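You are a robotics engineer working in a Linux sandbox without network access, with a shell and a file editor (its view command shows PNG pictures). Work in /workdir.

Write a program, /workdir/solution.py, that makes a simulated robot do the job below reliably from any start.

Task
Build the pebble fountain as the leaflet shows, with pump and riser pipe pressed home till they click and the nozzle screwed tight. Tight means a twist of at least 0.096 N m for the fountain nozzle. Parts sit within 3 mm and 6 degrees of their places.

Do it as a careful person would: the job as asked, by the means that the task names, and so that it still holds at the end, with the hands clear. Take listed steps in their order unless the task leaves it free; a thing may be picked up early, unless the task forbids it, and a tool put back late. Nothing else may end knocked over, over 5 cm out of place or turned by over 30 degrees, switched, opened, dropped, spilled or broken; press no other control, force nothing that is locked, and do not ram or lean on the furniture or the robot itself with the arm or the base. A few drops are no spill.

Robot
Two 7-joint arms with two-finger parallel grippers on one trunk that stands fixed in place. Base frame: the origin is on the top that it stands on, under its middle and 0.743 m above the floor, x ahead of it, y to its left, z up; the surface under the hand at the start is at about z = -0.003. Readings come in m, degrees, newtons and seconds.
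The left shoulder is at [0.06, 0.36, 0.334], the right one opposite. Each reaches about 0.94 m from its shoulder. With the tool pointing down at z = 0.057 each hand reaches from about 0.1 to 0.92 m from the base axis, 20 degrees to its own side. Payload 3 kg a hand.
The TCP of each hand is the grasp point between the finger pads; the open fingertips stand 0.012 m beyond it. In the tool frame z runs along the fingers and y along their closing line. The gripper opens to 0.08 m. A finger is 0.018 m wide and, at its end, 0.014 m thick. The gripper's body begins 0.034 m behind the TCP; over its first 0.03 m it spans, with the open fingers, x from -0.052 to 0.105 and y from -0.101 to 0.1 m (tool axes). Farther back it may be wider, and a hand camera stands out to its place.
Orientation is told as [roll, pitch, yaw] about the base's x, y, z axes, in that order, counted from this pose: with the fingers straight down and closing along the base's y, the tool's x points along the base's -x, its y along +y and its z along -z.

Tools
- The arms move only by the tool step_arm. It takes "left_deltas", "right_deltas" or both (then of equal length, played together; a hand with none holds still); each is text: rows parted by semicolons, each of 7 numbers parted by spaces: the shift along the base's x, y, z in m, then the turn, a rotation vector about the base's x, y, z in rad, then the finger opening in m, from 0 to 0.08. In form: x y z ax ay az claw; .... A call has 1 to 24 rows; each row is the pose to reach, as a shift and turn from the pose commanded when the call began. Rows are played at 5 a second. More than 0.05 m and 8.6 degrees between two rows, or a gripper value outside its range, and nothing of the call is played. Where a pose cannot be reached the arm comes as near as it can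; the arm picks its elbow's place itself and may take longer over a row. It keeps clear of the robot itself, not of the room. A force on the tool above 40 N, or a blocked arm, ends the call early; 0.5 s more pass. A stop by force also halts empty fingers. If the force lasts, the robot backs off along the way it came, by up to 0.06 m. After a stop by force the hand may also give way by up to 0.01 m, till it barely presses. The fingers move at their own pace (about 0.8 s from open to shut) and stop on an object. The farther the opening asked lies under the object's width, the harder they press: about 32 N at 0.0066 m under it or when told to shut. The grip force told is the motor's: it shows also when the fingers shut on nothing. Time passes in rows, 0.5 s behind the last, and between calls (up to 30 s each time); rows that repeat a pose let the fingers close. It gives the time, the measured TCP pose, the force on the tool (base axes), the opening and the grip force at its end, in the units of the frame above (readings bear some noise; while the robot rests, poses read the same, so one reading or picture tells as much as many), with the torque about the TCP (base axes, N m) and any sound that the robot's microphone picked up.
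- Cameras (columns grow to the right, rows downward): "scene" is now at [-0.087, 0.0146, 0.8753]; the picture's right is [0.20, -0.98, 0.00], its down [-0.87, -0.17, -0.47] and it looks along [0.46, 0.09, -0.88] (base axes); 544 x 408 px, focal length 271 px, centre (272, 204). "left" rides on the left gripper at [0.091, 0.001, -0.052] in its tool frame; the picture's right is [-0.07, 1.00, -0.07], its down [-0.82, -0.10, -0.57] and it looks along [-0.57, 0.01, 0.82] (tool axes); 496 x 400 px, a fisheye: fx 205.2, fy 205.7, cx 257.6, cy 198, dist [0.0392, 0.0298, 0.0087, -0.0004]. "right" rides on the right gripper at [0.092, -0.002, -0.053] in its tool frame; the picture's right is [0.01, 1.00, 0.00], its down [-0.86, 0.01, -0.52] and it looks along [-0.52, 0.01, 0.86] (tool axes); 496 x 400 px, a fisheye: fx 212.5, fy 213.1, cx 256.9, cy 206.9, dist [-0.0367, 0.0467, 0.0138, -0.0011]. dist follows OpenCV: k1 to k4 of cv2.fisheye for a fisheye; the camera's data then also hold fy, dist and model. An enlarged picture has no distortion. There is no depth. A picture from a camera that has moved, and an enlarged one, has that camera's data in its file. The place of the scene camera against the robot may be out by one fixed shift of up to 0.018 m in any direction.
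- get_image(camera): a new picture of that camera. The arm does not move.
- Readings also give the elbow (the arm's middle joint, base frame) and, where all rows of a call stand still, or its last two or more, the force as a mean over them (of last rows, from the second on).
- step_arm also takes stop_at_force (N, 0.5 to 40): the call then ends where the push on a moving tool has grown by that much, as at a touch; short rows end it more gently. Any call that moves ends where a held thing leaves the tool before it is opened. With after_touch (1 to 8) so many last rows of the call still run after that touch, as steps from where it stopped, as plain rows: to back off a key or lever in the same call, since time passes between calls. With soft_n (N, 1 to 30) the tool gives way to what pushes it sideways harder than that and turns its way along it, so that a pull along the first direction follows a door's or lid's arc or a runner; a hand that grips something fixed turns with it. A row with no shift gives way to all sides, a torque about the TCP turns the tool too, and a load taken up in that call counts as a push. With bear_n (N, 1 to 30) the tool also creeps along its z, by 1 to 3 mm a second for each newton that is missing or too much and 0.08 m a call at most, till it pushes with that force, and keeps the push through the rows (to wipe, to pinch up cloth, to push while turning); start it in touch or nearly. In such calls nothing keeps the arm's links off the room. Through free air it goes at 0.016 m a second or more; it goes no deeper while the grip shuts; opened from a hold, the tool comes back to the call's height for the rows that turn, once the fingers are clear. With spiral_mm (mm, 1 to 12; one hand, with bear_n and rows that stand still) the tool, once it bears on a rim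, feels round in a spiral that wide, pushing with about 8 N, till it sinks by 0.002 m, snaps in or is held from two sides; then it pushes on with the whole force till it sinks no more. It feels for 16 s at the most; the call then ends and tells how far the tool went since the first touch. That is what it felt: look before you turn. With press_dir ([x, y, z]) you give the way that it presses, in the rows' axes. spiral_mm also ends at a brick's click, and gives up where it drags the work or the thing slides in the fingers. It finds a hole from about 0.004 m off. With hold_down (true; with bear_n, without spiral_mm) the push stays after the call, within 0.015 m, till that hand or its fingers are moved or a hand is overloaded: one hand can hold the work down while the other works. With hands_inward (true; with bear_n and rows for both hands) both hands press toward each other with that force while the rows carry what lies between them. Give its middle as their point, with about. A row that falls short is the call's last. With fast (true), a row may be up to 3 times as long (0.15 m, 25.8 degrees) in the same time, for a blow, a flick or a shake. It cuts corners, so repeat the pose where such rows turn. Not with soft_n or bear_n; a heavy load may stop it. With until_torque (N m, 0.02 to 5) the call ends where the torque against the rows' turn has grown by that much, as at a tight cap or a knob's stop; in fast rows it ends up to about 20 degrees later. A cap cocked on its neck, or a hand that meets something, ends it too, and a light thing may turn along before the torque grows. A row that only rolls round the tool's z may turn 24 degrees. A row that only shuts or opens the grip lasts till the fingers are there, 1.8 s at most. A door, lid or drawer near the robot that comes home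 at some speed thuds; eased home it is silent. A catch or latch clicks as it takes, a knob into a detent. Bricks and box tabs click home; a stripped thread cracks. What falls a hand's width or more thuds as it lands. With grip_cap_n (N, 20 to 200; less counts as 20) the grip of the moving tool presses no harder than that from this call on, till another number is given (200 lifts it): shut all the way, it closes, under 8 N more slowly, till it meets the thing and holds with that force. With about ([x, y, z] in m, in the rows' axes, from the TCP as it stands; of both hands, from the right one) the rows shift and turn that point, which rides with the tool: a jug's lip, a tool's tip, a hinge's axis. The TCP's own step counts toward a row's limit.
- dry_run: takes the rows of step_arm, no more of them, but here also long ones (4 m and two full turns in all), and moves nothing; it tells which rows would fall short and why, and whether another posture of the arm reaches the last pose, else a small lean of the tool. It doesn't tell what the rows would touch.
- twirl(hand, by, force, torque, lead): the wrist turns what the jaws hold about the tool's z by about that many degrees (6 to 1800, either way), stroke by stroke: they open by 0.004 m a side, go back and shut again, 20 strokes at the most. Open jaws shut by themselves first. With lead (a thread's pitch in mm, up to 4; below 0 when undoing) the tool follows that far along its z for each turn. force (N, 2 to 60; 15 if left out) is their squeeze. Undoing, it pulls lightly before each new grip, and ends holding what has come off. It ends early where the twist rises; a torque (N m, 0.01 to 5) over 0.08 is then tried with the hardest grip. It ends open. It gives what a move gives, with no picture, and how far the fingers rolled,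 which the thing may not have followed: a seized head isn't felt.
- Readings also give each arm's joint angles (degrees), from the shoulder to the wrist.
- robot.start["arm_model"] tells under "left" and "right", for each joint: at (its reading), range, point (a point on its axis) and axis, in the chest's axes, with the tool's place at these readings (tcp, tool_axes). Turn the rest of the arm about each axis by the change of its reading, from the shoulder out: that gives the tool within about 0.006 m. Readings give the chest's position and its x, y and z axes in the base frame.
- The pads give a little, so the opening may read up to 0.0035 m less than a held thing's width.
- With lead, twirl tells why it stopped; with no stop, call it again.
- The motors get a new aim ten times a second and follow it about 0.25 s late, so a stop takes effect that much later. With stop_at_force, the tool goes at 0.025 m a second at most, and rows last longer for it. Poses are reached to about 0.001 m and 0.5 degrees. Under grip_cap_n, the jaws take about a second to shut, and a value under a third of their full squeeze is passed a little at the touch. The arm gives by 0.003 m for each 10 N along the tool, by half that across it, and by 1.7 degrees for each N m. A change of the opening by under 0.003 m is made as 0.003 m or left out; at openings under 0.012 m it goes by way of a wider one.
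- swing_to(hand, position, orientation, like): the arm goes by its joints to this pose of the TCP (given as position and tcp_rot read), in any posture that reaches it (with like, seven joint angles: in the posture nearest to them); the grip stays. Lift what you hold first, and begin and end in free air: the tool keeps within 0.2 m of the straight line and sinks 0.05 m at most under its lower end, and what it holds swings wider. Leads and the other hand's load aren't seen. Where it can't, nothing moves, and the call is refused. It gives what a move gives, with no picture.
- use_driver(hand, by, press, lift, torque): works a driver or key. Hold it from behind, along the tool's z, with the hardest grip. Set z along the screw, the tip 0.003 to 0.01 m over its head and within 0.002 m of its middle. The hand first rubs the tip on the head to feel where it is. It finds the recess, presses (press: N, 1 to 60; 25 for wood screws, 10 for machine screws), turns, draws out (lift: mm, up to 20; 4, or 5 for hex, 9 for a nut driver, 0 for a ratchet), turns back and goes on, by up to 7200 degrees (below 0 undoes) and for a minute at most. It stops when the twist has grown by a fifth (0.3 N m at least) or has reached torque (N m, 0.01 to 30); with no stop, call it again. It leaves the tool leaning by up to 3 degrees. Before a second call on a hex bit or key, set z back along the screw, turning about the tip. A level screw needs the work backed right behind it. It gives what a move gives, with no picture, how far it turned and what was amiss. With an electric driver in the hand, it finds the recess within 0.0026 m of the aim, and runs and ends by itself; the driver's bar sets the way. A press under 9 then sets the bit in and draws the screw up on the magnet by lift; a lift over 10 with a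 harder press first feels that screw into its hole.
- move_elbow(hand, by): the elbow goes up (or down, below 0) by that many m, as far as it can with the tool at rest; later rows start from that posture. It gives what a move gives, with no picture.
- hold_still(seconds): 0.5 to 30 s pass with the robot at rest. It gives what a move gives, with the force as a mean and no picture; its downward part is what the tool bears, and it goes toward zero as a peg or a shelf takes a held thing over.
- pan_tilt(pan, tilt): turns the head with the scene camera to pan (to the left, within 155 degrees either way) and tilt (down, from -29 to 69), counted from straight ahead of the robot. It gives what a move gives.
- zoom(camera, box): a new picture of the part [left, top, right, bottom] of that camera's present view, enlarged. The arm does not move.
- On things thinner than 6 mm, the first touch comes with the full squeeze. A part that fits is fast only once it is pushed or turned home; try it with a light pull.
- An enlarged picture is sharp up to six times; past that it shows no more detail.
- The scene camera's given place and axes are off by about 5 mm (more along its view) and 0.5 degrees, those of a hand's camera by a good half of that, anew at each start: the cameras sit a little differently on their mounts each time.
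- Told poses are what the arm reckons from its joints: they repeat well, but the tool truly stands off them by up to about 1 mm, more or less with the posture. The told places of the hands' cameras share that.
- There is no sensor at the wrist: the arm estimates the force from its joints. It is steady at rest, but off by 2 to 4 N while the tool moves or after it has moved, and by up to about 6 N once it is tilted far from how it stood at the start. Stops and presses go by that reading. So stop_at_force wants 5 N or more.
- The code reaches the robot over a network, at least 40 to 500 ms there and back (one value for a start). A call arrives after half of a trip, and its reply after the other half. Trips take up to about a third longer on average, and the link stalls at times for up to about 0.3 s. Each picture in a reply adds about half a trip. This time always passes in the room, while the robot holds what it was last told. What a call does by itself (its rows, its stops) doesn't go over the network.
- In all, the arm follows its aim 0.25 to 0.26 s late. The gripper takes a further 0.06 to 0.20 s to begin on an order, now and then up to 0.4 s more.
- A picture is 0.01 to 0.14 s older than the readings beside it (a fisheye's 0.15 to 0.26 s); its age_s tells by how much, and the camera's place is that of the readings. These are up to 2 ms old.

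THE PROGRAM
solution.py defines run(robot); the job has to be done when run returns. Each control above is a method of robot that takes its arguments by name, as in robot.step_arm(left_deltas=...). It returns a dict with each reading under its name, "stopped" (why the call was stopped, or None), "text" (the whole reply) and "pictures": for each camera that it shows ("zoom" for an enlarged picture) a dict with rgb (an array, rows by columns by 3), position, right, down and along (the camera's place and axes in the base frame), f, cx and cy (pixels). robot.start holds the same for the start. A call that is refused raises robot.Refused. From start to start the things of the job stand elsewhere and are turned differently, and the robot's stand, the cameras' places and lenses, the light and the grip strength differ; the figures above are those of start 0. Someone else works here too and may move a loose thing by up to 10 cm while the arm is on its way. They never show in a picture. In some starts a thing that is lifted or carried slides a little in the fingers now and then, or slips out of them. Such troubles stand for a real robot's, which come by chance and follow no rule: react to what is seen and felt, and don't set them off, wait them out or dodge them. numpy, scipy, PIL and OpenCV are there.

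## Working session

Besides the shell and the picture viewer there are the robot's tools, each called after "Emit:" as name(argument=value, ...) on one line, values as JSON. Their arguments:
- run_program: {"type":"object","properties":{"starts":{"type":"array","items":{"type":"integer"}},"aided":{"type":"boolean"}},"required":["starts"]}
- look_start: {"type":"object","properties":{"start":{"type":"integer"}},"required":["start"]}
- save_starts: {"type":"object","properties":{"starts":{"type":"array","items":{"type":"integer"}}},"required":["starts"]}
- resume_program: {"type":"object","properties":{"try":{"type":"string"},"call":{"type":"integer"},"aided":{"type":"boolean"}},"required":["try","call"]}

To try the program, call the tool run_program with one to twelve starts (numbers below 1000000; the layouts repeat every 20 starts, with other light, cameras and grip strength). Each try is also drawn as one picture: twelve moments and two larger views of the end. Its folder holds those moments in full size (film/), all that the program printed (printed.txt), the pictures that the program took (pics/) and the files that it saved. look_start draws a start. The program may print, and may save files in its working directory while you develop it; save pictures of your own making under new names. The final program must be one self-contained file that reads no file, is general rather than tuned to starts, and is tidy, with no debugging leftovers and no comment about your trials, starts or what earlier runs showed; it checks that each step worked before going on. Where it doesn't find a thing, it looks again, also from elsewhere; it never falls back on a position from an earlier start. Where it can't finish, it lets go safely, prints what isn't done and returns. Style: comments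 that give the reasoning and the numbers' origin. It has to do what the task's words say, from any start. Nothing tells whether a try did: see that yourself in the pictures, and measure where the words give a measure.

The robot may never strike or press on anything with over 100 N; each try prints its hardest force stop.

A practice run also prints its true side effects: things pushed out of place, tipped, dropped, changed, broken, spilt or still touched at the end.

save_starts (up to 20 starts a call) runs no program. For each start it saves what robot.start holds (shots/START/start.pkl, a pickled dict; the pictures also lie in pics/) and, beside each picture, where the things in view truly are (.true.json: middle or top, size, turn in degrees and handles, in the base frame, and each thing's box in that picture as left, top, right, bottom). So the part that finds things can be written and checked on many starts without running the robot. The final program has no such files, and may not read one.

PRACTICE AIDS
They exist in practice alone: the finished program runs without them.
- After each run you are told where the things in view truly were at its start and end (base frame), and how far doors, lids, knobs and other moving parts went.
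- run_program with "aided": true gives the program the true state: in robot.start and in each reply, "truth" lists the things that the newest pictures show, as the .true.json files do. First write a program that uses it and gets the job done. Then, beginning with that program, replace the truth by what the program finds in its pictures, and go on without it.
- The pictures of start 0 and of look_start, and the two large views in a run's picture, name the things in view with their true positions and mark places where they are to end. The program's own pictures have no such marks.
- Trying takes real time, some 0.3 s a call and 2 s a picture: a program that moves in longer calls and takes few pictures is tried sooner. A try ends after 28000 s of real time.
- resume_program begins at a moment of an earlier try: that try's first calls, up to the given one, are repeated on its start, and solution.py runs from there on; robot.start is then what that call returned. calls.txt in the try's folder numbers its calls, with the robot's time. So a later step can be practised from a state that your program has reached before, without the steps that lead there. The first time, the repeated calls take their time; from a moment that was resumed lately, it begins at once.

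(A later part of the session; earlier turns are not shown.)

```bash
cd /workdir && md5sum solution.py final_v3.py && sed -n 1,330p src/80_job.py
```

```text
7f3a71c35985e9c316f91a27b8117e94  solution.py
7f3a71c35985e9c316f91a27b8117e94  final_v3.py


# ---------------------------------------------------------------- the job

TRIES = 8  # for each step
# A picture that shows nothing of what is sought can make the numerics fail; that, too, calls for a new look.
SETBACKS = (Trouble, ValueError, LookupError, ArithmeticError, cv2.error)
TIGHT = (0.125, 0.125, 0.125, 0.125, 0.11, 0.1)  # N m, call by call; 0.096 is asked, and the pads slip at about 0.19
# Where to try next (mm in the tool's level axes) when a part meets the rim of its seat. The camera
# looks along x, so that is where it judges worst.
PECKS = ((0, 0), (0, 0), (1.2, 0), (-1.2, 0), (0, 1.2), (0, -1.2), (2.4, 0), (-2.4, 0))


def surround(thing, margin):
    """Points round a thing, for an enlarged picture of it."""
    return (skin(thing.boxes(), 0.03)[:, None] + rectangle(margin, margin, 0)).reshape(-1, 3)


def easiest(stations, purpose):
    station = min(filter(None, stations), key=lambda station: station.strain, default=None)
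    if not station:
        raise Trouble(f"there is no way to {purpose}")
    return station


def best_views(views, count):
    """Of some pairs of a merit and a camera's shift, the shifts that show most and lie well apart."""
    def merit(some):
        apart = min(np.linalg.norm(a[1] - b[1]) for a, b in combinations(some, 2))
        return sum(map(first, some)) + min(0.6 * (count - 1), 10 * apart)
    return [shift for _, shift in max(combinations(views, count), key=merit, default=[(0, 0 * UP)])]


def nearest_turn(seat, yaw):
    """The seat's pose, turned as near to `yaw` as the part's symmetry allows."""
    period = seat.kind.period
    return upright(seat.place, yaw + (wrap(yaw_of(seat.T) - yaw, period) if period else 0))


class Job:
    def __init__(self, robot):
        self.world = World()
        self.rig = Rig(robot, self.world)
        self.arms = self.rig.arms
        self.calibrated = False
        self.refused = set()  # the kinds that were pushed without a click

    def planner(self, leave_out=None):
        # Until the cameras are calibrated, the map may be out by 0.03 m.
        return Planner(self.world, self.arms, leave_out, doubtful=0.01 if self.calibrated else 0.04)

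    # ---- getting to know the table

    def park_arms(self):
        if self.world.basin:
            planner = self.planner()
            for arm in self.arms:
                arm.park(planner)
            return
        # Before anything is known, they go straight up and back, over all that a table holds.
        for arm in self.arms:
            x, y, z = arm.tool[:3, 3]
            arm.glide(pose([min(x, 0.5), y, max(z, 0.42)], arm.tool[:3, :3]), step=0.04)
        for arm in self.arms:
            arm.swing(arm.q, PARKED)

    def scene_pictures(self, spots=()):
        """The head's view of the table, then enlarged pictures of some spots on it."""
        self.park_arms()
        self.rig.do("pan_tilt", pan=0, tilt=66)
        whole = self.rig.picture("scene")
        tiles = [self.rig.picture("scene", whole.frame(rectangle(0.26, 0.24, 0) + [x, y, 0])) for x, y in spots]
        return self.world.mark_ground("scene", [whole] + tiles, anew=True)

    def look_at(self, arm, planner, point, distance, lean, yaws=YAWS[::2]):
        """Point a hand's camera at something from about that far; tells whether it could."""
        back = pose(-apply(SIGHT @ arm.lens.bracket, distance * UP))
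        stations = [planner.station(arm, pose(point, tool_axes(yaw, lean)) @ back, 0) for yaw in yaws]
        for station in sorted(filter(None, stations), key=lambda station: station.strain + 30 * station.rise)[:3]:
            try:
                arm.visit(planner, station)
                return True
            except Trouble:
                continue
        return False

    def arms_over(self, planner, point, distance):
        """Bring each hand's camera in turn straight above a point, the nearer one first."""
        for arm in sorted(self.arms, key=lambda arm: np.linalg.norm(arm.tool[:3, 3] - point)):
            if self.look_at(arm, planner, point, distance, 35):
                yield arm

    def sight_fingertips(self, arm):
        """The fingertips tell how the camera is shifted on its mount, and how it is rolled."""
        pictures = [arm.picture(apply(arm.tool, slab(0.014, 0.012, -0.008, 0.018, y=y))) for y in (-0.043, 0.043)]
        found, steps = [], np.linspace(-0.009, 0.009, 7)
        for shift in sorted(product(steps, steps, steps[1::2]), key=np.linalg.norm):
            for picture in pictures:
                picture.screens = []
                picture.remount(pose(shift))
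            fit = Fit(fingertips(arm.width), pictures, arm.tool, 1, doubt(mount=(3, 0, 0.4)), 2)
            found.append((fit.closeness, pictures[0].mount))
            if fit.closeness > 0.68:  # laid on the wrong edges, it reaches about 0.45
                break
        self.world.mounts[arm.hand] = max(found, key=first)[1]

    def calibrate(self, arm):
        """Views of the basin from all round give the camera's true aim, the table's height and the kit's size."""
        world, planner, fits = self.world, self.planner(), []
        aim = world.basin.place + self.rig.random.uniform(-0.015, 0.015, 3)  # so that a second try gets other views
        if not self.look_at(arm, planner, aim, 0.3, 35):
            raise Trouble(f"the {arm.hand} hand cannot look at the basin")
        self.sight_fingertips(arm)
        basin = world.spot_basin(world.mark_ground(arm.hand, [arm.picture()]), BASIN_SCALES)
        for view in range(4):
            yaws = 120 * view + np.arange(-30, 31, 15)
            if view == 0 or any(self.look_at(arm, planner, basin.place, *how, yaws) for how in ((0.22, 0), (0.27, 15))):
                pictures = [arm.picture(surround(basin, 0.015)), arm.picture(basin.place + circle(0.07, 0.015))]
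                rough = Fit(BASIN.shape, pictures[:1], basin.T, basin.scale, doubt(10, 10, yaw=3), 8)
                fits.append(Fit(BASIN.shape + BAYS, pictures, rough.T, basin.scale, doubt(5, 5, 2, 2), 2))
                record(fits[-1], 'calibrate')  #DEV
        return world.reconcile(arm.hand, fits)

    def measure_basin(self):
        world, overview = self.world, self.scene_pictures()
        world.basin = world.spot_basin(overview, BASIN_SCALES)
        world.map_clutter(overview)
        a, b = (self.calibrate(arm) for arm in self.arms)
        if not np.allclose(a.T, b.T, atol=[0.02] * 3 + [0.006]):
            raise Trouble("the two hands do not find the basin in the same place")
        world.basin = Thing(BASIN, upright((a.T + b.T)[:3, 3] / 2, yaw_of(a.T + b.T)), (a.scale + b.scale) / 2)

    def survey(self):
        """Look over the whole table, with the head and with each hand from two places that vary."""
        world = self.world
        if not self.calibrated:
            self.measure_basin()
        pictures = self.scene_pictures(product((0.17, 0.62), (-0.6, -0.2, 0.2, 0.6)))
        if not self.calibrated:
            world.line_up_scene(pictures)
            self.calibrated = True
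        planner = self.planner()
        spots = [(0.45, -0.2), (0.3, -0.58), (0.45, 0.2), (0.3, 0.58)] + 2 * world.hemmed_in
        if world.lost:  # it may lie behind the basin or the stack, or have rolled toward the robot
            spots += [world.basin.place + [0.15, 0, 0]] + [place - [0.1, 0, 0] for place in world.lost.values()]
        for spot in sorted(spots, key=lambda spot: spot[1]):
            arm = self.arms[int(spot[1] < 0)]
            below = np.r_[spot[:2] + self.rig.random.uniform(-0.05, 0.05, 2), 0]
            if self.look_at(arm, planner, below, 0.5, 35):
                views = [arm.picture(), arm.picture(below + circle(0.25, 0))]
                pictures += world.mark_ground(arm.hand, views, anew=True)
        world.take_stock(pictures)
        for kind in world.lost:
            self.seek(kind, pictures)
            world.map_clutter([picture for picture in pictures if picture.whole])

    def seek(self, kind, pictures):
        """Follow the leads to a fallen part, until a close look leaves no doubt."""
        world, found = self.world, []
        for picture in pictures:
            picture.screens = picture.robot + world.fountain()
        for lead in world.leads(kind, pictures):
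            if all(part.quality < 0.5 for part in found):
                print('  in lead %.2f %.2f' % (getattr(lead, 'score', 0), lead.quality), 1000 * lead.middle, file=LOG)  #DEV
                found += self.size_up(lead)
        if found:
            world.recover(best_of(found))

    def close_view(self, arm, part, margin):
        picture = self.world.mark_ground(arm.hand, [arm.picture(), arm.picture(surround(part, margin))])[1]
        picture.screens += self.world.fountain()
        return picture

    def close_views(self, part):
        """Three pictures of a part from above. The hand only shifts between them, so they share the arm's error."""
        planner, fountain, pictures = self.planner(), self.world.fountain(), []
        distance, margin = (0.4, 0.11) if part.kind is DECK else (0.3, 0.035)
        for arm in self.arms_over(planner, part.middle, distance):
            arm.jaws(WIDEST)
            centre, views = arm.tool, []
            for offset in np.r_[circle(0, 0, 1), circle(0.05, 0, 8), circle(0.1, 0, 12)]:
                view = arm.view_from(shifted(centre, offset))
                view.screens += fountain
                if planner.can_sidestep(arm, centre, offset):
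                    views.append((view.shows(surround(part, 0.01)).mean() - np.linalg.norm(offset), offset))
            for offset in best_views(views, 3) * (len(views) > 4):
                arm.glide(shifted(centre, offset), rest=3)
                pictures.append(self.close_view(arm, part, margin))
                arm.glide(centre)
            if pictures:
                break
        return pictures

    def size_up(self, part):
        """Yields a fallen part as it is seen to lie, if it is there. Other things reach a quality of 0.35."""
        if part.kind is PIPE and not part.tumbled:  # that shows badly from above
            yield part
            return
        pictures = self.close_views(part)
        seen = pictures and self.world.close_up(part, pictures)
        if seen: sized(self, part, seen, pictures)  #DEV
        if seen and seen.quality > 0.4:
            yield seen

    def check_neighbours(self, arm):
        """Bare mat where a thing near the hand should be means that the map is out of date."""
        picture = self.world.mark_ground(arm.hand, [arm.picture()])[0]
        for thing in self.world.loose + [self.world.basin]:
            if thing.quality > SURE and np.linalg.norm(thing.place - arm.tool[:3, 3]) < 0.3:
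                if np.mean(picture.marked(thing.core(), picture.bare) & picture.shows(thing.core())) > 0.6:
                    self.world.mistaken.append(thing)
                    raise Trouble(f"the {thing.kind.name} is no longer where it was")

    # ---- taking a part

    def plan(self, seat, parts):
        """The best next move toward filling a seat with one of these parts."""
        planners, moves = [self.planner(leave_out=part) for part in parts], []
        for way in (Planner.fitting, Planner.staging, Planner.dragging):
            if not any(move.cost < 2 * EASY for move in moves):
                moves += filter(None, (way(planner, part, seat) for planner, part in zip(planners, parts)))
        return min(moves, key=lambda move: move.cost + 10 * (move.part.quality < SURE), default=None)

    def make_room(self, seat, parts):
        """No move serves. First look again, from more sides; then put a part that lies in the way aside."""
        world = self.world
        places, world.hemmed_in = world.hemmed_in, []
        for place in places:
            for other in sorted(world.loose, key=lambda thing: np.linalg.norm(thing.place - place))[1:4]:
                its_seat = world.seated(next(step for step in STEPS[world.done:] if step[0] is other.kind))
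                if self.plan(its_seat, [other]):
                    self.lay_down(self.fetch(its_seat, [other]))
                    return
        world.mistaken, world.hemmed_in = [], [part.place for part in parts[:1]]
        world.lost.setdefault(seat.kind, world.basin.place)
        for part in parts:
            part.fallen = True
        raise Trouble(f"no {seat.kind.name} " + ("can be reached" if parts else "is to be seen"))

    def examine(self, arm, part):
        """Settle from close by that the part is what it seemed, and just how it lies."""
        world, fits = self.world, {}
        picture = self.close_view(arm, part, 0.015)
        if part.kind is PIPE and part.tumbled:  # one view can only tell that it is still there
            if outline_contrast(part, *copper_view(picture, part, 3)) < 0.2:
                raise Trouble("the pipe is no longer where it was")
            return
        for kind in [part.kind] + LOOK_ALIKES.get(part.kind, []) * (not part.tumbled):
            turned = bool(kind.period) or part.tumbled
            guess = match_near(kind.shape, part, picture, 12, 8 * turned)
            fits[best_fit(kind, [picture], [guess], part.scale, doubt(3, 0.5, yaw=3 * turned), 2)] = kind
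        fit = closest(fits)
        record(fit, 'examine')  #DEV
        if fit.support < 0.4 - 0.1 * part.tumbled or fits[fit] is not part.kind:
            world.mistaken.append(part)
            raise Trouble(f"the {part.kind.name} is not where it seemed to be")
        part.T, part.quality = pose([*fit.T[:2, 3], part.place[2]], fit.T[:3, :3]), CLOSE_UP
        world.learn_tints(part, [picture])

    def take(self, arm, part, grip):
        """Come down on a part, shut the fingers, see how it lies between them, and lift it."""
        kind = part.kind
        arm.opening = opening_for(part, grip)
        arm.move(shifted(grip, arm.above(grip) * UP))
        arm.move(shifted(grip, (part.top - tips_height(grip) + 0.012) * UP))
        # A fallen part may lie propped up, so that the fingers land early. That will do if they are beside it.
        early = not arm.glide(grip, 0.003, stop_at_force=TOUCH) and arm.above(grip) > 0.003
        if early:
            if not part.fallen or tips_height(arm.tool) > part.top - 0.005:
                arm.failures.append(grip)
                raise Trouble(f"the fingers met something beside the {kind.name}")
            arm.rise(0.003)
        arm.jaws(0, LEAST_SQUEEZE if kind in SOFT else FULL_SQUEEZE)
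        narrowest = np.ptp(kind.solids[kind in (PIPE, DECK)], axis=0)[:2 + part.tumbled].min() * part.scale / 1000
        if not 0.9 * narrowest - 0.003 < arm.width < width_across(part, grip) + 0.002:
            arm.jaws(opening_for(part, grip))
            self.world.mistaken.append(part)
            raise Trouble(f"the fingers did not close on the {kind.name}")
        picture = arm.picture(surround(part, 0.006))
        if part.tumbled:
            guesses = [squared(part, arm.tool).T] + [part.T] * (kind is not PIPE)
            sigma = doubt(1.5, 0.8, yaw=1) if kind is PIPE else doubt(2, 1, 3, 3)
        else:
            guesses = [part.T, match_near(kind.shape, part, picture, 3)]
            guesses += [shifted(part.T, arm.above(grip) * UP)] * bool(early)
            sigma = doubt(2, 0.8 + early, (kind is PIPE) + 2 * early, 2 * bool(kind.period), size=0.4)
        fit = closest(Fit(kind.shape, [picture], T, part.scale, sigma, 2) for T in guesses)
        record(fit, 'take')  #DEV
        arm.held = Thing(kind, inverse(arm.tool) @ fit.T, fit.scale, fallen=part.fallen)
        self.world.loose.remove(part)
        self.lift_off(arm)

    def lift_off(self, arm):
        """Lift the held part. If it reaches under an arm's stand, draw it out first, and lift it past that."""
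        points = skin(arm.part(arm.tool).boxes()[:1], 0.008)
        if berth(points) > 0:
            arm.rise(0.04)
            return
        up = np.clip(STAND_OVERHANG - 0.004 - points[:, 2].max(), 0.002, 0.025)
        heights = self.planner().heights
        ways = [by for radius in (0.01, 0.02, 0.03, 0.045, 0.06) for by in circle(radius, 0, 16)]
        out = min(ways, key=lambda by: np.mean(look_up(heights, FINE, points + by) > points[:, 2] + up)
                  + 0.1 * np.linalg.norm(by) - 10 * min(0, berth(points + by)))
        arm.rise(up)
        arm.glide(shifted(arm.tool, out), 0.005, stop_at_force=TOUCH)
        arm.glide(shifted(arm.tool, 0.14 * UP), 0.015)

    def drag(self, arm, part, tool, by):
        """Rest the shut fingers on a part and slide it along; they grip it better than the mat does."""
        arm.jaws(0)
        self.feel_down(arm, tool, 0.006, -0.004)
        arm.glide(shifted(arm.tool, -BEARING * UP))
        arm.glide(shifted(arm.tool, by - BEARING * UP), 0.003, stop_at_force=2.5 * TOUCH)
        arm.rise(0.04)
        arm.failures.append(tool)  # should the part have stayed behind, the next try goes another way
        part.T, part.quality = shifted(part.T, by), JUST_MOVED

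    def check_hold(self, arm):
        """See how the part lies in the fingers now: it may have slid down, and a long one may have swung."""
        part, kind = arm.part(arm.tool), arm.held.kind
        picture, turned, long = arm.picture(surround(part, 0.01)), bool(kind.period), kind is PIPE or kind.radius > 30
        fit = Fit(kind.shape, [picture], part.T, part.scale, doubt(1, 0.3, kind is PIPE, turned), 1)
        sigma, slides = doubt(2, 2, 2 * long, 2 * turned), np.arange(0, part.top - tips_height(arm.tool), 0.004)[:9]
        slid = fit
        for angle in (0, -7, 7)[:1 + 2 * long]:
            if angle == 0 or slid.support < 0.45:  # one view hardly tells a swing, so that is the last guess
                swung = arm.tool @ pose(rotation=turn([0, 1, 0], angle)) @ arm.held.T
                slid = closest([slid] + [Fit(kind.shape, [picture], shifted(swung, -down * UP), part.scale, sigma, 2)
                                         for down in slides])
        if slid.closeness > fit.closeness + 0.08:  # its further freedoms alone gain up to that
```

```bash
cd /workdir && sed -n 1,200p src/55_world.py
```

```text
# ---------------------------------------------------------------- what is where

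# Qualities of sightings. Chance matches reach about 0.3, so anything under SURE needs a close look.
LEAST_QUALITY, SURE, JUST_MOVED, CLOSE_UP = 0.15, 0.35, 0.5, 1.0
TALLEST = 0.32  # m: the leaflets stand higher than anything else on the table


def best_of(things):
    return max(things, key=lambda thing: thing.quality, default=None)


def grouped(sightings):
    """The sightings of each thing, best first."""
    groups = []
    for thing in sorted(sightings, key=lambda thing: -thing.quality):
        group = next((group for group in groups if thing.clashes(group[0])), None)
        if group:
            group.append(thing)
        elif thing.quality > LEAST_QUALITY:
            groups.append([thing])
    return groups


def among(thing, others):
    return any(other.kind is thing.kind and other.clashes(thing) for other in others)


def share_out(sightings, kinds, mistaken):
    """Give each entry of `kinds` the thing that, over all pictures, looks most like it."""
    alike = [Thing(kind, thing.T, thing.scale, 0.7 * thing.quality)
             for thing in sightings for kind in LOOK_ALIKES.get(thing.kind, [])]
    groups = grouped(thing for thing in sightings + alike if thing.kind in kinds and not among(thing, mistaken))
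    merits = np.zeros((len(groups), len(kinds)))
    for row, group in zip(merits, groups):
        row[:] = [sum(thing.quality**2 for thing in group if thing.kind is kind) for kind in kinds]
        row *= group[0].quality**2 / row.max()
    return [best_of(thing for thing in groups[i] if thing.kind is kinds[j])
            for i, j in zip(*optimize.linear_sum_assignment(-merits)) if merits[i, j] > LEAST_QUALITY**2]


def level_of(thing, height=None):
    """The corners of a flat thing's top, or of the level at some height (mm) in it."""
    x, y, top = thing.kind.solids[0].max(0)
    return apply(thing.T, rectangle(x, y, height or top) * thing.scale / 1000)


def spots_on(level):
    return np.linspace(np.linspace(level[0], level[1], 20), np.linspace(level[3], level[2], 20), 10).reshape(-1, 3)


def tints_at(spots, pictures):
    """The tints at those of some spots that the pictures show."""
    return np.concatenate([p.sample(p.project(spots)[None], p.tints)[0][p.shows(spots)] for p in pictures])


def searches_on(level, pictures):
    """Searches for what stands on a plain, level surface."""
    for picture in pictures:
        tints = tints_at(spots_on(level), [picture])
        if len(tints) > 20:
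            plain = picture.silhouette([level]) & against(picture.tints, np.median(tints, 0), WOOD_SPREAD)[1]
            # Its own narrow sides are ground, too.
            sides = disc(2.5 * pixels_per_mm(picture, level.mean(0)))
            bare = cv2.morphologyEx(np.uint8(picture.bare | plain), cv2.MORPH_CLOSE, sides)
            yield Search(picture, bare > 0, level[0, 2], level)


def lowest_view(picture, cells, clear, size):
    """For each cell, the least height at which the picture looks past it at `clear` pixels."""
    # Half a cell is taken off, so that thin rods cannot slip between the cells.
    clear = cv2.erode(np.uint8(clear), disc(5 * size)) > 0
    heights = np.full(len(cells), TALLEST, np.float32)
    for level in np.arange(0, TALLEST, COARSE):
        cut = np.flatnonzero(heights > level)
        cut = cut[picture.marked(cells[cut] + level * UP, clear)]
        heights[cut[picture.shows(cells[cut] + level * UP, picture.robot)]] = level
    return heights


class World:
    """What the program knows of the table, the cameras and the state of the build."""

    def __init__(self):
        self.mounts = {camera: np.eye(4) for camera in HANDS + ("scene",)}
        self.mat = {}  # its tone, for each camera
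        self.tints = {}  # samples, for each kind
        self.basin = self.board = self.clutter = self.bare = None
        self.loose, self.leaflets, self.first_pictures, self.first_parts = [], [], [], []
        self.mistaken = []  # sightings that a close look did not bear out
        self.hemmed_in = []  # places of parts that seem out of reach, where more views may clear the map
        self.lost = {}  # for each kind of which a part has fallen, where that happened
        self.jolted = False  # whether a part has fallen since the stack was last looked at
        self.done = self.checked = 0  # how many parts have been put in, and how many steps are finished

    @property
    def table(self):
        return self.basin.place[2] if self.basin else 0.0  # the robot stands on the table's level

    @property
    def scale(self):
        return self.basin.scale

    def seated(self, step):
        """The part of a step where it belongs."""
        kind, x, z, yaw = step
        return Thing(kind, self.basin.T @ upright(np.array([x, 0, z]) * self.scale / 1000, yaw), self.scale)

    def built(self):
        return [self.seated(step) for step in STEPS[:self.done]]

    def walls(self):
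        return [self.basin.T @ pose(rotation=self.scale * np.eye(3)) @ B for B in WALLS]

    def fountain(self):
        """Boxes round what stands of it."""
        return self.walls() + [B for thing in self.built() for B in thing.boxes()]

    def fitted(self, kind):
        return next(thing for thing in self.built() if thing.kind is kind)

    def lose(self, kind, place):
        self.lost[kind], self.jolted = place, True

    def take_back(self):
        """The last part is not in after all."""
        self.done -= 1
        self.lose(STEPS[self.done][0], self.basin.place)

    def things(self):
        return [thing for thing in (self.basin, self.board, *self.built(), *self.loose) if thing]

    def mark_ground(self, camera, pictures, anew=False):
        """Mark the mat in a whole picture and in enlarged parts of it, which have a colour cast of their own."""
        whole, cells = pictures[0], map_cells(COARSE, self.table).reshape(-1, 3)
        if anew or camera not in self.mat:
            self.mat[camera] = mat_tone(whole, self.table, self.mat.get(camera))
        whole.tints, whole.bare = against(tones(whole), self.mat[camera], MAT_SPREAD)
        for picture in pictures[1:]:
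            image, common = tones(picture), cells[picture.holds(picture.project(cells))]
            near, far = (p.sample(p.project(common)[None], x)[0] for p, x in ((picture, image), (whole, whole.tints)))
            on_mat = whole.marked(common, whole.bare)
            tone = np.median(near[on_mat] if on_mat.sum() > 50 else near - far, 0)
            picture.tints, picture.bare = against(image, tone, MAT_SPREAD)
        return pictures

    def spot_basin(self, pictures, scales):
        """The best sighting of the basin, the same way round as before.

        At first its x axis is taken to the robot's right, as the leaflet shows it to a reader."""
        # What borders on it can spoil its island, so it is always sought round its last sighting (good to 30 mm).
        likely = [self.basin.place + level_shifts(40, 15)] if self.basin else []
        seen = best_of(thing for picture in pictures
                       for thing in Search(picture, picture.bare, self.table).sightings(BASIN, scales, likely))
        if seen is None or seen.quality < LEAST_QUALITY:
            raise Trouble("the basin is not to be seen")
        before = yaw_of(self.basin.T) if self.basin else -90
        return seen.at(upright(seen.place, before + wrap(yaw_of(seen.T) - before, 180)))

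    def reconcile(self, hand, fits):
        """Set the aim of a hand's camera so that its views of the basin agree; returns the basin as they show it."""
        mount = self.mounts[hand]

        def unpack(x):
            return Thing(BASIN, upright(x[:3] / 1000, x[3]), x[4]), nudged(mount, np.r_[0, 0, 0, x[5:], 0])

        def misses(x):
            """In units of what an arm is out by from one posture to the next: 1 mm and a quarter of a degree."""
            basin, aimed = unpack(x)
            for fit in fits:
                carrier, eye = fit.pictures[0].carrier, fit.pictures[0].eye
                seen = pose(eye + (fit.T[:3, 3] - eye) * basin.scale / fit.scale, fit.T[:3, :3])
                miss = inverse(basin.T) @ carrier @ aimed @ inverse(carrier @ mount) @ seen
                yield from np.r_[1000 * miss[:3, 3], 4 * np.degrees(rotvec(miss[:3, :3]))]

        guess = np.r_[1000 * fits[0].T[:3, 3], yaw_of(fits[0].T), 1, 0, 0]
        best = optimize.least_squares(lambda x: list(misses(x)), guess)
        print('  in cal', best.x, '%.3f' % best.x[4], 1000 * mount[:3, 3], '%.1f' % abs(best.fun).max(), file=LOG)  #DEV
        if len(fits) < 3 or min(fit.support for fit in fits) < 0.6 or abs(best.fun).max() > 4:
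            raise Trouble("the views of the basin do not agree")
        basin, self.mounts[hand] = unpack(best.x)
        return basin

    def line_up_scene(self, pictures):
        """Correct the scene camera's place by the basin, which the hands have measured."""
        def remount(mount):
            for picture in pictures:
                picture.remount(mount)

        whole, found = pictures[0], []
        seen = self.spot_basin([whole], self.scale * np.array([0.97, 1, 1.03]))
        # A sighting may be out by the rim and the ledge (15 mm), while a fit finds the right edges only within 3 mm.
        for eye in whole.eye + self.basin.place - seen.place + level_shifts(15, 7):
            remount(pose(apply(inverse(whole.carrier), eye)))
            fit = Fit(BASIN.shape + BAYS, pictures, self.basin.T, self.scale, doubt(mount=(10, 0.3, 0.3)))
            found.append((fit.closeness, whole.mount))
        self.mounts["scene"] = max(found, key=first)[1]
        remount(self.mounts["scene"])
```

View /workdir/runs/073_start230/film.png

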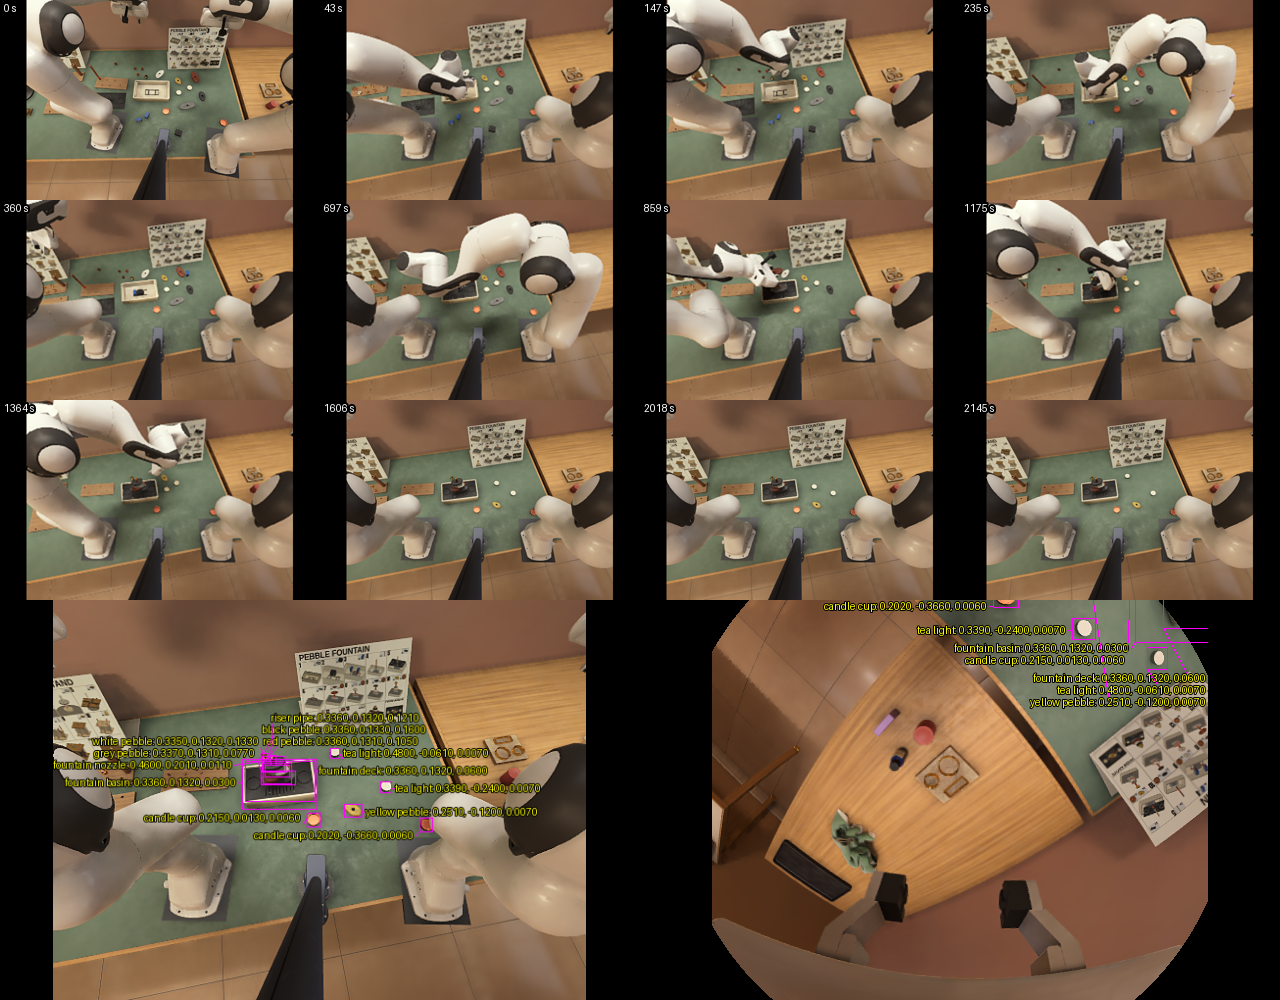

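```bash
cd /workdir && sed -n 330,800p src/80_job.py
```

```text
        if slid.closeness > fit.closeness + 0.08:  # its further freedoms alone gain up to that
            fit = slid
        print(f"  hold {kind.name}: sup {fit.support:.2f} clo {fit.closeness:.2f} slid {fit is slid} {slid.closeness:.2f} by {1000 * (fit.T - part.T)[:3, 3]} {np.degrees(rotvec(fit.T[:3, :3] @ part.T[:3, :3].T))}", file=LOG); record(fit, 'hold')  #DEV
        if fit.support < 0.25:
            raise Trouble(f"the {kind.name} has shifted in the fingers")
        arm.held.T = inverse(arm.tool) @ fit.T

    def feel_down(self, arm, home, depth, end):
        """Go down to `end` above a pose, most slowly from `depth` on; returns how far above it the hand got.

        The joints stick a little, so it goes in legs, each of which takes out the last one's error."""
        arm.move(shifted(home, arm.above(home) * UP))
        for height, step in ((depth + 0.01, 0.005), (depth + 0.003, 0.004), (max(end, depth - 0.014), CREEP),
                             (end + 0.004, 0.004), (end, CREEP)):
            if height < arm.above(home) - 0.0007:
                if not arm.glide(shifted(home, height * UP), step, stop_at_force=TOUCH):
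                    break
        return arm.above(home)

    def let_go(self, arm):
        part = arm.part(arm.tool)
        arm.held = None
        arm.jaws(min(WIDEST, max(arm.width + 2 * PLAY, 0.028)))
        return part

    def lay_down(self, arm, wanted=()):
        """Set the held part on the table: in one of the wanted poses, or else wherever there is room."""
        planner, opening, load = self.planner(), arm.width + 2 * PLAY, arm.load

        def stations(goals):
            found = (planner.delivery(arm, T @ inverse(arm.held.T), opening, load, MOST_FALL + 0.004) for T in goals)
            return list(islice(filter(None, found), 12))

        anywhere = ((laid.T for laid in planner.laid_out(rest, YAWS[::2])) for rest in rests(arm.held, opening))
        choice = next(filter(None, map(stations, [wanted, *anywhere])), [])
        station = easiest(choice, f"put the {arm.held.kind.name} down")
        arm.visit(planner, station)
        arm.move(shifted(station.tool, 0.045 * UP))
        self.feel_down(arm, station.tool, 0.006, -0.002)
        rest = arm.held.resting(arm.part(station.tool).T[:3, :3])
        part = rest.at(shifted(rest.T, [*self.let_go(arm).middle[:2], self.world.table]))
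        part.quality = JUST_MOVED
        self.world.loose.append(part)
        closing = arm.tool[:3, 1]  # the fingers leave along their own faces, since the part may lean on one
        arm.move(shifted(arm.tool, 0.05 * unit(UP - closing[2] * closing)), step=0.01)

    # ---- fitting it

    def landmark(self, seat):
        """The thing that a part goes onto, its edges that show where, and the mouth of the seat."""
        world = self.world
        under = [thing for thing in world.built() if np.linalg.norm((thing.place - seat.place)[:2]) < 0.01]
        if under:
            thing = max(under, key=lambda thing: thing.top)
            return thing, PIPE_TIP if thing.kind is PIPE else thing.kind.shape, thing.top
        if seat.kind is CUP:
            return seat, CUP_RING, seat.place[2] + SHALLOW[CUP][0]
        return world.basin, BAYS, seat.place[2] + 0.008

    def measure_seat(self, arm, planner, seat):
        """Where the seat is for this hand: seen past the held part from two sides, in the posture that will fit it."""
        basin, (thing, shape, mouth) = self.world.basin, self.landmark(seat)
        others = [other for other in self.world.built() if other.top > mouth + 0.001]
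        walls = self.world.walls()
        above = shifted(nearest_turn(seat, yaw_of(arm.part(arm.tool).T)) @ inverse(arm.held.T),
                        (planner.limits(seat)["clearance"] + 0.015) * UP)
        spot = np.r_[seat.place[:2], mouth]
        views = []
        # The deck fits the basin to half a degree, so it is moved aside till the basin's rim shows as well.
        radii = (0.12, 0.14) if seat.kind is DECK else (0.03, 0.045, 0.06, 0.08, 0.1)
        for offset in np.concatenate([circle(radius, 0, 12) for radius in radii]):
            tool = shifted(above, offset)
            view = arm.view_from(tool)
            view.screens += walls + [B for other in others + [arm.part(tool)] for B in other.boxes()]
            shown = view.shows(spot + circle(0.012 if thing.kind is PIPE else 0.028, 0, 24)).mean()
            if planner.can_sidestep(arm, above, offset):
                views.append((shown - 3 * np.linalg.norm(offset), offset))
        offsets, pictures, wide = best_views(views, 2), [], []
        arm.move(above)
        for offset in offsets:
            arm.move(shifted(above, offset))
            radius = {PIPE: 0.02, BASIN: 0.06}.get(thing.kind, 0.04)
            pictures.append(arm.picture(spot + circle(radius, 0), others + [arm.part(arm.tool)]))
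            pictures[-1].screens += walls
            if seat.kind is DECK or offset is offsets[-1]:
                wide.append(arm.picture(surround(basin, 0.01), self.world.built() + [arm.part(arm.tool)]))
        whole = Fit(BASIN.shape, wide, basin.T, basin.scale, doubt(2, 1, yaw=1), 2)
        record(whole, 'whole')  #DEV
        guesses = [thing.T] + [match_near(shape, thing, picture, 6) for picture in pictures]
        sigma = doubt(across=3, height=1, yaw=2 * (thing.kind is BASIN))
        fit = closest(Fit(shape, pictures, T, thing.scale, sigma, 1.5) for T in guesses)
        record(fit, 'seat')  #DEV
        if fit.support < 0.3 or whole.seen > 0.3 and whole.support < 0.4:
            raise Trouble(f"the seat of the {seat.kind.name} is not where it was")
        correction = fit.T @ inverse(thing.T)
        turned = whole.moved[5] * (seat.kind is DECK)
        return seat.at(correction @ seat.T @ upright([0, 0, 0], turned)), apply(correction, spot)[2]

    def insert(self, arm, seat):
        """Bring the held part down into its seat, or onto the pipe as far as the hand can follow."""
        kind, planner, opening = seat.kind, self.planner(), arm.width + 2 * PLAY
        limits = planner.limits(seat)
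        limits["most_drop"] += 0.004
        arm.visit(planner, easiest((planner.delivery(arm, T @ inverse(arm.held.T), opening, arm.load, **limits)
                                    for T in equivalents(seat)), f"fit the {kind.name} as it is held"))
        for peck in PECKS:
            self.check_hold(arm)
            found, mouth = self.measure_seat(arm, planner, seat)
            yaw = yaw_of(arm.part(arm.tool).T)
            home = nearest_turn(found, yaw) @ inverse(arm.held.T)
            home = shifted(home, turn(UP, yaw_of(home)) @ [*peck, 0] / 1000)
            depth, short = mouth - found.place[2], 0.0
            if kind in SHALLOW:
                # It enters by less than the cameras can tell, so it first feels the mouth's height beside the seat.
                sink, aside = SHALLOW[kind]
                felt = self.feel_down(arm, shifted(home, aside * home[:3, 1]), depth, depth - 0.005)
                depth = np.clip(felt, depth - 0.003, depth + 0.003)
                short = depth - sink
                arm.rise(0.012)
            elif kind.drop:
                short = planner.lift_needed(nearest_turn(seat, yaw) @ inverse(arm.held.T), opening)
            left = self.feel_down(arm, home, depth, short - 0.0015 * (not kind.drop))
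            if kind in (PUMP, FILTER) and 0.004 < left < depth - 0.001:  # its rounded edge is in, and will guide it
                print('  in nudge from %.1f' % (1000 * left), file=LOG)  #DEV
                arm.push(2 * TOUCH)
                left = arm.above(home)
            print(f"  in {kind.name}: left {1000 * left:.1f} short {1000 * short:.1f} depth {1000 * depth:.1f} off {1000 * (found.place - seat.place)} {wrap(yaw_of(found.T) - yaw_of(seat.T)):.2f} err {1000 * (arm.tool - home)[:2, 3]} {np.degrees(rotvec(arm.tool[:3, :3] @ home[:3, :3].T))}", file=LOG)  #DEV
            if left < short + min(0.004, 0.55 * (depth - short)):
                return
            arm.rise(max(0, limits["clearance"] - left) + 0.02)
        raise Trouble(f"the {kind.name} does not go into its seat")

    def press_home(self, arm, seat, clicks_before):
        """Push until it clicks, which takes up to 25 N.

        That is about all the pads can hold. So on a part that has refused before, they end by bearing on its shoulder.
        """
        for k, force in enumerate((18, 30, 33) + (33, 33) * (seat.kind in self.refused)):
            if self.rig.clicks > clicks_before:
                break
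            if k == 3:
                self.let_go(arm)
                arm.rise(seat.solids()[-1][:, 2].min() + 0.004 - tips_height(arm.tool))
                arm.jaws(0)
                arm.held = seat.at(inverse(arm.tool) @ seat.T)
            arm.push(force)
        if self.rig.clicks == clicks_before:
            self.refused.add(seat.kind)
            raise Trouble(f"the {seat.kind.name} did not click")

    def fetch(self, seat, parts):
        """Get one of the parts into a hand that can fit it; returns that arm."""
        for _ in range(12):
            if parts and parts[0].fallen and parts[0].quality == JUST_MOVED:
                parts = [self.world.recover(part) for part in self.size_up(parts[0])]
                if not parts:
                    raise Trouble(f"the {seat.kind.name} did not stay where it was put")
            move = self.plan(seat, parts)
            if not move:
                self.make_room(seat, parts)
                continue
            arm, part, planner, grip = move.take.arm, move.part, self.planner(leave_out=move.part), move.take.tool
            parts, expected = [part], copy(part)
            if part.quality < CLOSE_UP or not np.allclose(arm.tool[:2], grip[:2], atol=[0.15] * 3 + [0.025]):
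                arm.opening = WIDEST
                arm.visit(self.planner(), move.take)
                self.check_neighbours(arm)
                arm.move(shifted(grip, max(HOVER, planner.lift_needed(grip, WIDEST) + 0.02) * UP))
                self.examine(arm, part)
            # A plan holds if it was made after a close look, which this one bears out.
            if expected.quality == CLOSE_UP and np.allclose(part.T, expected.T, atol=[0.05] * 3 + [0.005]):
                grip = part.T @ inverse(expected.T) @ grip
                if move.dragged:
                    self.drag(arm, part, grip, move.goal.place - expected.place)
                    continue
                self.take(arm, part, grip)
                if move.goal is seat:
                    return arm
                self.lay_down(arm, equivalents(move.goal) if move.goal else ())
                parts = self.world.loose[-1:]
        raise Trouble(f"no hand gets a good hold of the {seat.kind.name}")

    def fill(self, seat):
        """Put in the part of one step."""
        parts = [part for part in self.world.loose if part.kind is seat.kind]
        # One that has fallen comes first: it may lie in the way of the build.
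        arm = self.fetch(seat, [part for part in parts if part.fallen and part.quality == CLOSE_UP] or parts)
        clicks = self.rig.clicks
        self.insert(arm, seat)
        if seat.kind in (PUMP, PIPE):
            self.press_home(arm, seat, clicks)
        elif seat.kind is FILTER:
            arm.push(20)  # it rubs in its frame, so it would stay at the height where the fingers leave it
            if arm.part(arm.tool).place[2] > seat.place[2] + 0.003:
                raise Trouble("the filter does not go down in its frame")
        if self.let_go(arm).fallen or len(parts) == 1:
            self.world.lost.pop(seat.kind, None)
        self.world.done += 1
        arm.rise(0.05)

    # ---- finishing a step

    def tighten(self, seat):
        """Screw the nozzle down from above until the twist is reached."""
        planner, pipe = self.planner(), self.world.fitted(PIPE)
        nozzle = seat.at(upright([*seat.place[:2], pipe.top - SHALLOW[NOZZLE][0]]))
        station = easiest((planner.station(arm, grip_on(nozzle, yaw, 0), 0.03) for arm in self.arms for yaw in YAWS),
                          "turn the nozzle")
        arm = station.arm
        arm.opening = opening_for(nozzle, station.tool)
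        arm.visit(planner, station)
        picture = arm.picture(surround(nozzle, 0.015))
        guesses = [match_near(NOZZLE.shape, thing, picture, 6) for thing in (nozzle, seat)]
        fit = best_fit(NOZZLE, [picture], guesses, nozzle.scale, doubt(3, 1), 2)
        record(fit, 'tighten')  #DEV
        if fit.support < 0.3:
            self.world.take_back()
            raise Trouble("the nozzle did not stay on the pipe")
        grip = shifted(station.tool, fit.T[:3, 3] - nozzle.place)
        self.feel_down(arm, grip, 0.003, 0)
        for torque in TIGHT:
            stopped = self.rig.do("twirl", hand=arm.hand, by=720, force=20, torque=torque, lead=NOZZLE_PITCH)
            if stopped:
                break
        arm.opening, sunk = arm.width, -arm.above(station.tool)
        arm.rise(0.04)
        if "torque asked" not in str(stopped) or sunk < 0.003:
            raise Trouble(f"the nozzle is not tight: {stopped}")

    def measure_turn(self, seat):
        """How far a part on the pipe is turned from its seat, seen from straight above together with the basin."""
        basin = self.world.basin
        for arm in self.arms_over(self.planner(), seat.place, 0.3):
            picture = arm.picture(surround(basin, 0.01), [self.world.fitted(PIPE)])
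            base = Fit(BASIN.shape, [picture], basin.T, basin.scale, doubt(2, 2, yaw=1), 3).T
            seat = seat.at(base @ inverse(basin.T) @ seat.T)
            if seat.kind is not DECK:
                picture = arm.picture(surround(seat, 0.02), [self.world.fitted(PIPE)])
            guesses = [match_near(seat.kind.shape, seat.at(shifted(seat.T, up * UP)), picture, 2, turned)
                       for up, turned in ((0, 0), (0, 40), (0.01, 4))]
            fit = closest(Fit(seat.kind.shape, [picture], T, seat.scale, doubt(2, 3, yaw=3), 2) for T in guesses)
            record(fit, 'lie'); print(f"  in lie {1000 * (fit.T - seat.T)[:3, 3]} {wrap(yaw_of(fit.T) - yaw_of(seat.T), 360):.2f}", file=LOG)  #DEV
            if fit.support > 0.3:
                return wrap(yaw_of(fit.T) - yaw_of(seat.T))
        raise Trouble(f"the {seat.kind.name} is not to be seen on the pipe")

    def touch(self, seat, askew, end):
        """Rest the shut fingers on one end of a part on the pipe; returns the arm, and how much too high the end is."""
        planner = self.planner()
        length, _, height = seat.kind.solids[0].max(0) * seat.scale / 1000
        spot = apply(seat.T @ upright([0, 0, 0], askew), [0.72 * end * length, 0, height])
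        station = easiest(planner.touches(spot, circle(0.005, 0, 6)), f"touch the {seat.kind.name}")
        station.arm.opening = 0
        station.arm.visit(planner, station)
        return station.arm, self.feel_down(station.arm, station.tool, 0.01, -0.005)

    def drag_round(self, arm, centre, angles):
        """Lead the resting fingers round the pipe, through some angles, at half a degree a row."""
        resting = inverse(pose(centre)) @ shifted(arm.tool, -BEARING * UP)
        legs = [np.linspace(a, b, 2 + int(2 * abs(b - a))) for a, b in zip([0] + angles, angles)]
        arm.follow([upright(centre, angle) @ resting for angle in np.concatenate(legs)])

    def true_up(self, seat):
        """Turn a pebble back if it has swung round on its way down the pipe."""
        for end in (1, -1, 1, -1):
            askew = self.measure_turn(seat)
            if abs(askew) < 3:
                return
            arm, _ = self.touch(seat, askew, end)
            self.drag_round(arm, seat.place, [-askew - np.sign(askew)])  # the arm gives by about a degree's worth
            arm.rise(0.04)
        raise Trouble(f"the {seat.kind.name} does not point the right way")

    def settle(self, deck):
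        """The deck mostly lands on the basin's rim, 10 mm too high. Turned to and fro, it drops in."""
        ends_down = 0
        for end in (1, -1) * 4:
            askew = 0 if ends_down else self.measure_turn(deck)
            arm, high = self.touch(deck, askew, end)
            print(f"  in settle {1000 * high:.1f}", file=LOG)  #DEV
            ends_down = ends_down + 1 if high < 0.004 else 0
            if not ends_down:
                self.drag_round(arm, deck.place, [angle - askew for angle in (3, -3, 0)])
            arm.rise(0.04)
            if ends_down == 2:
                return
        raise Trouble("the deck does not sink into the basin")

    def finish(self, seat):
        if seat.kind is NOZZLE:
            self.tighten(seat)
        elif seat.kind is DECK:
            self.settle(seat)
        elif seat.kind in PEBBLES:
            self.true_up(seat)

    # ---- all of it

    def free_hands(self):
        for arm in self.arms:
            if arm.held:
                self.world.lost[arm.held.kind], arm.held.fallen = arm.tool[:3, 3], True
                self.lay_down(arm)

    def mend_stack(self):
        """A falling part may have struck the top pebble and turned it."""
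        pebbles = [thing for thing in self.world.built() if thing.kind in PEBBLES]
        jolted, self.world.jolted = self.world.jolted, False
        if pebbles and jolted:
            self.true_up(pebbles[-1])

    def build(self):
        """Go through the steps. After any trouble, look over the whole table again."""
        world, surveyed, tries = self.world, False, 0
        while world.checked < len(STEPS) and tries < TRIES:
            try:
                if not surveyed:
                    self.free_hands()
                    self.survey()
                    self.mend_stack()
                    surveyed = True
                seat = world.seated(STEPS[world.checked])
                if world.done == world.checked:
                    self.fill(seat)
                self.finish(seat)
                world.checked, world.hemmed_in, tries = world.done, [], 0
            except SETBACKS as trouble:
                print(trouble)
                print('!!', trouble if isinstance(trouble, Trouble) else 'CRASH ' + traceback.format_exc()[-600:], file=LOG)  #DEV
                surveyed, tries = False, tries + 1

    def stand_clear(self):
        """Empty the hands and park them. A part for which no room is found is eased down on what lies beneath."""
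        for attempt, arm in product(range(3), self.arms):
            try:
                if arm.held and attempt:
                    height = arm.part(arm.tool).place[2] - self.world.table
                    arm.glide(shifted(arm.tool, -height * UP), 0.003, stop_at_force=TOUCH)
                    self.let_go(arm)
                self.free_hands()
                arm.park(self.planner())
            except SETBACKS as trouble:
                print(trouble)


def run(robot):
    job = Job(robot)
    job.build()
    if job.world.basin:
        job.stand_clear()
    undone = [step[0].name for step in STEPS[job.world.checked:]]
    print("Not done: " + ", ".join(undone) if undone else "The fountain is built.")
```

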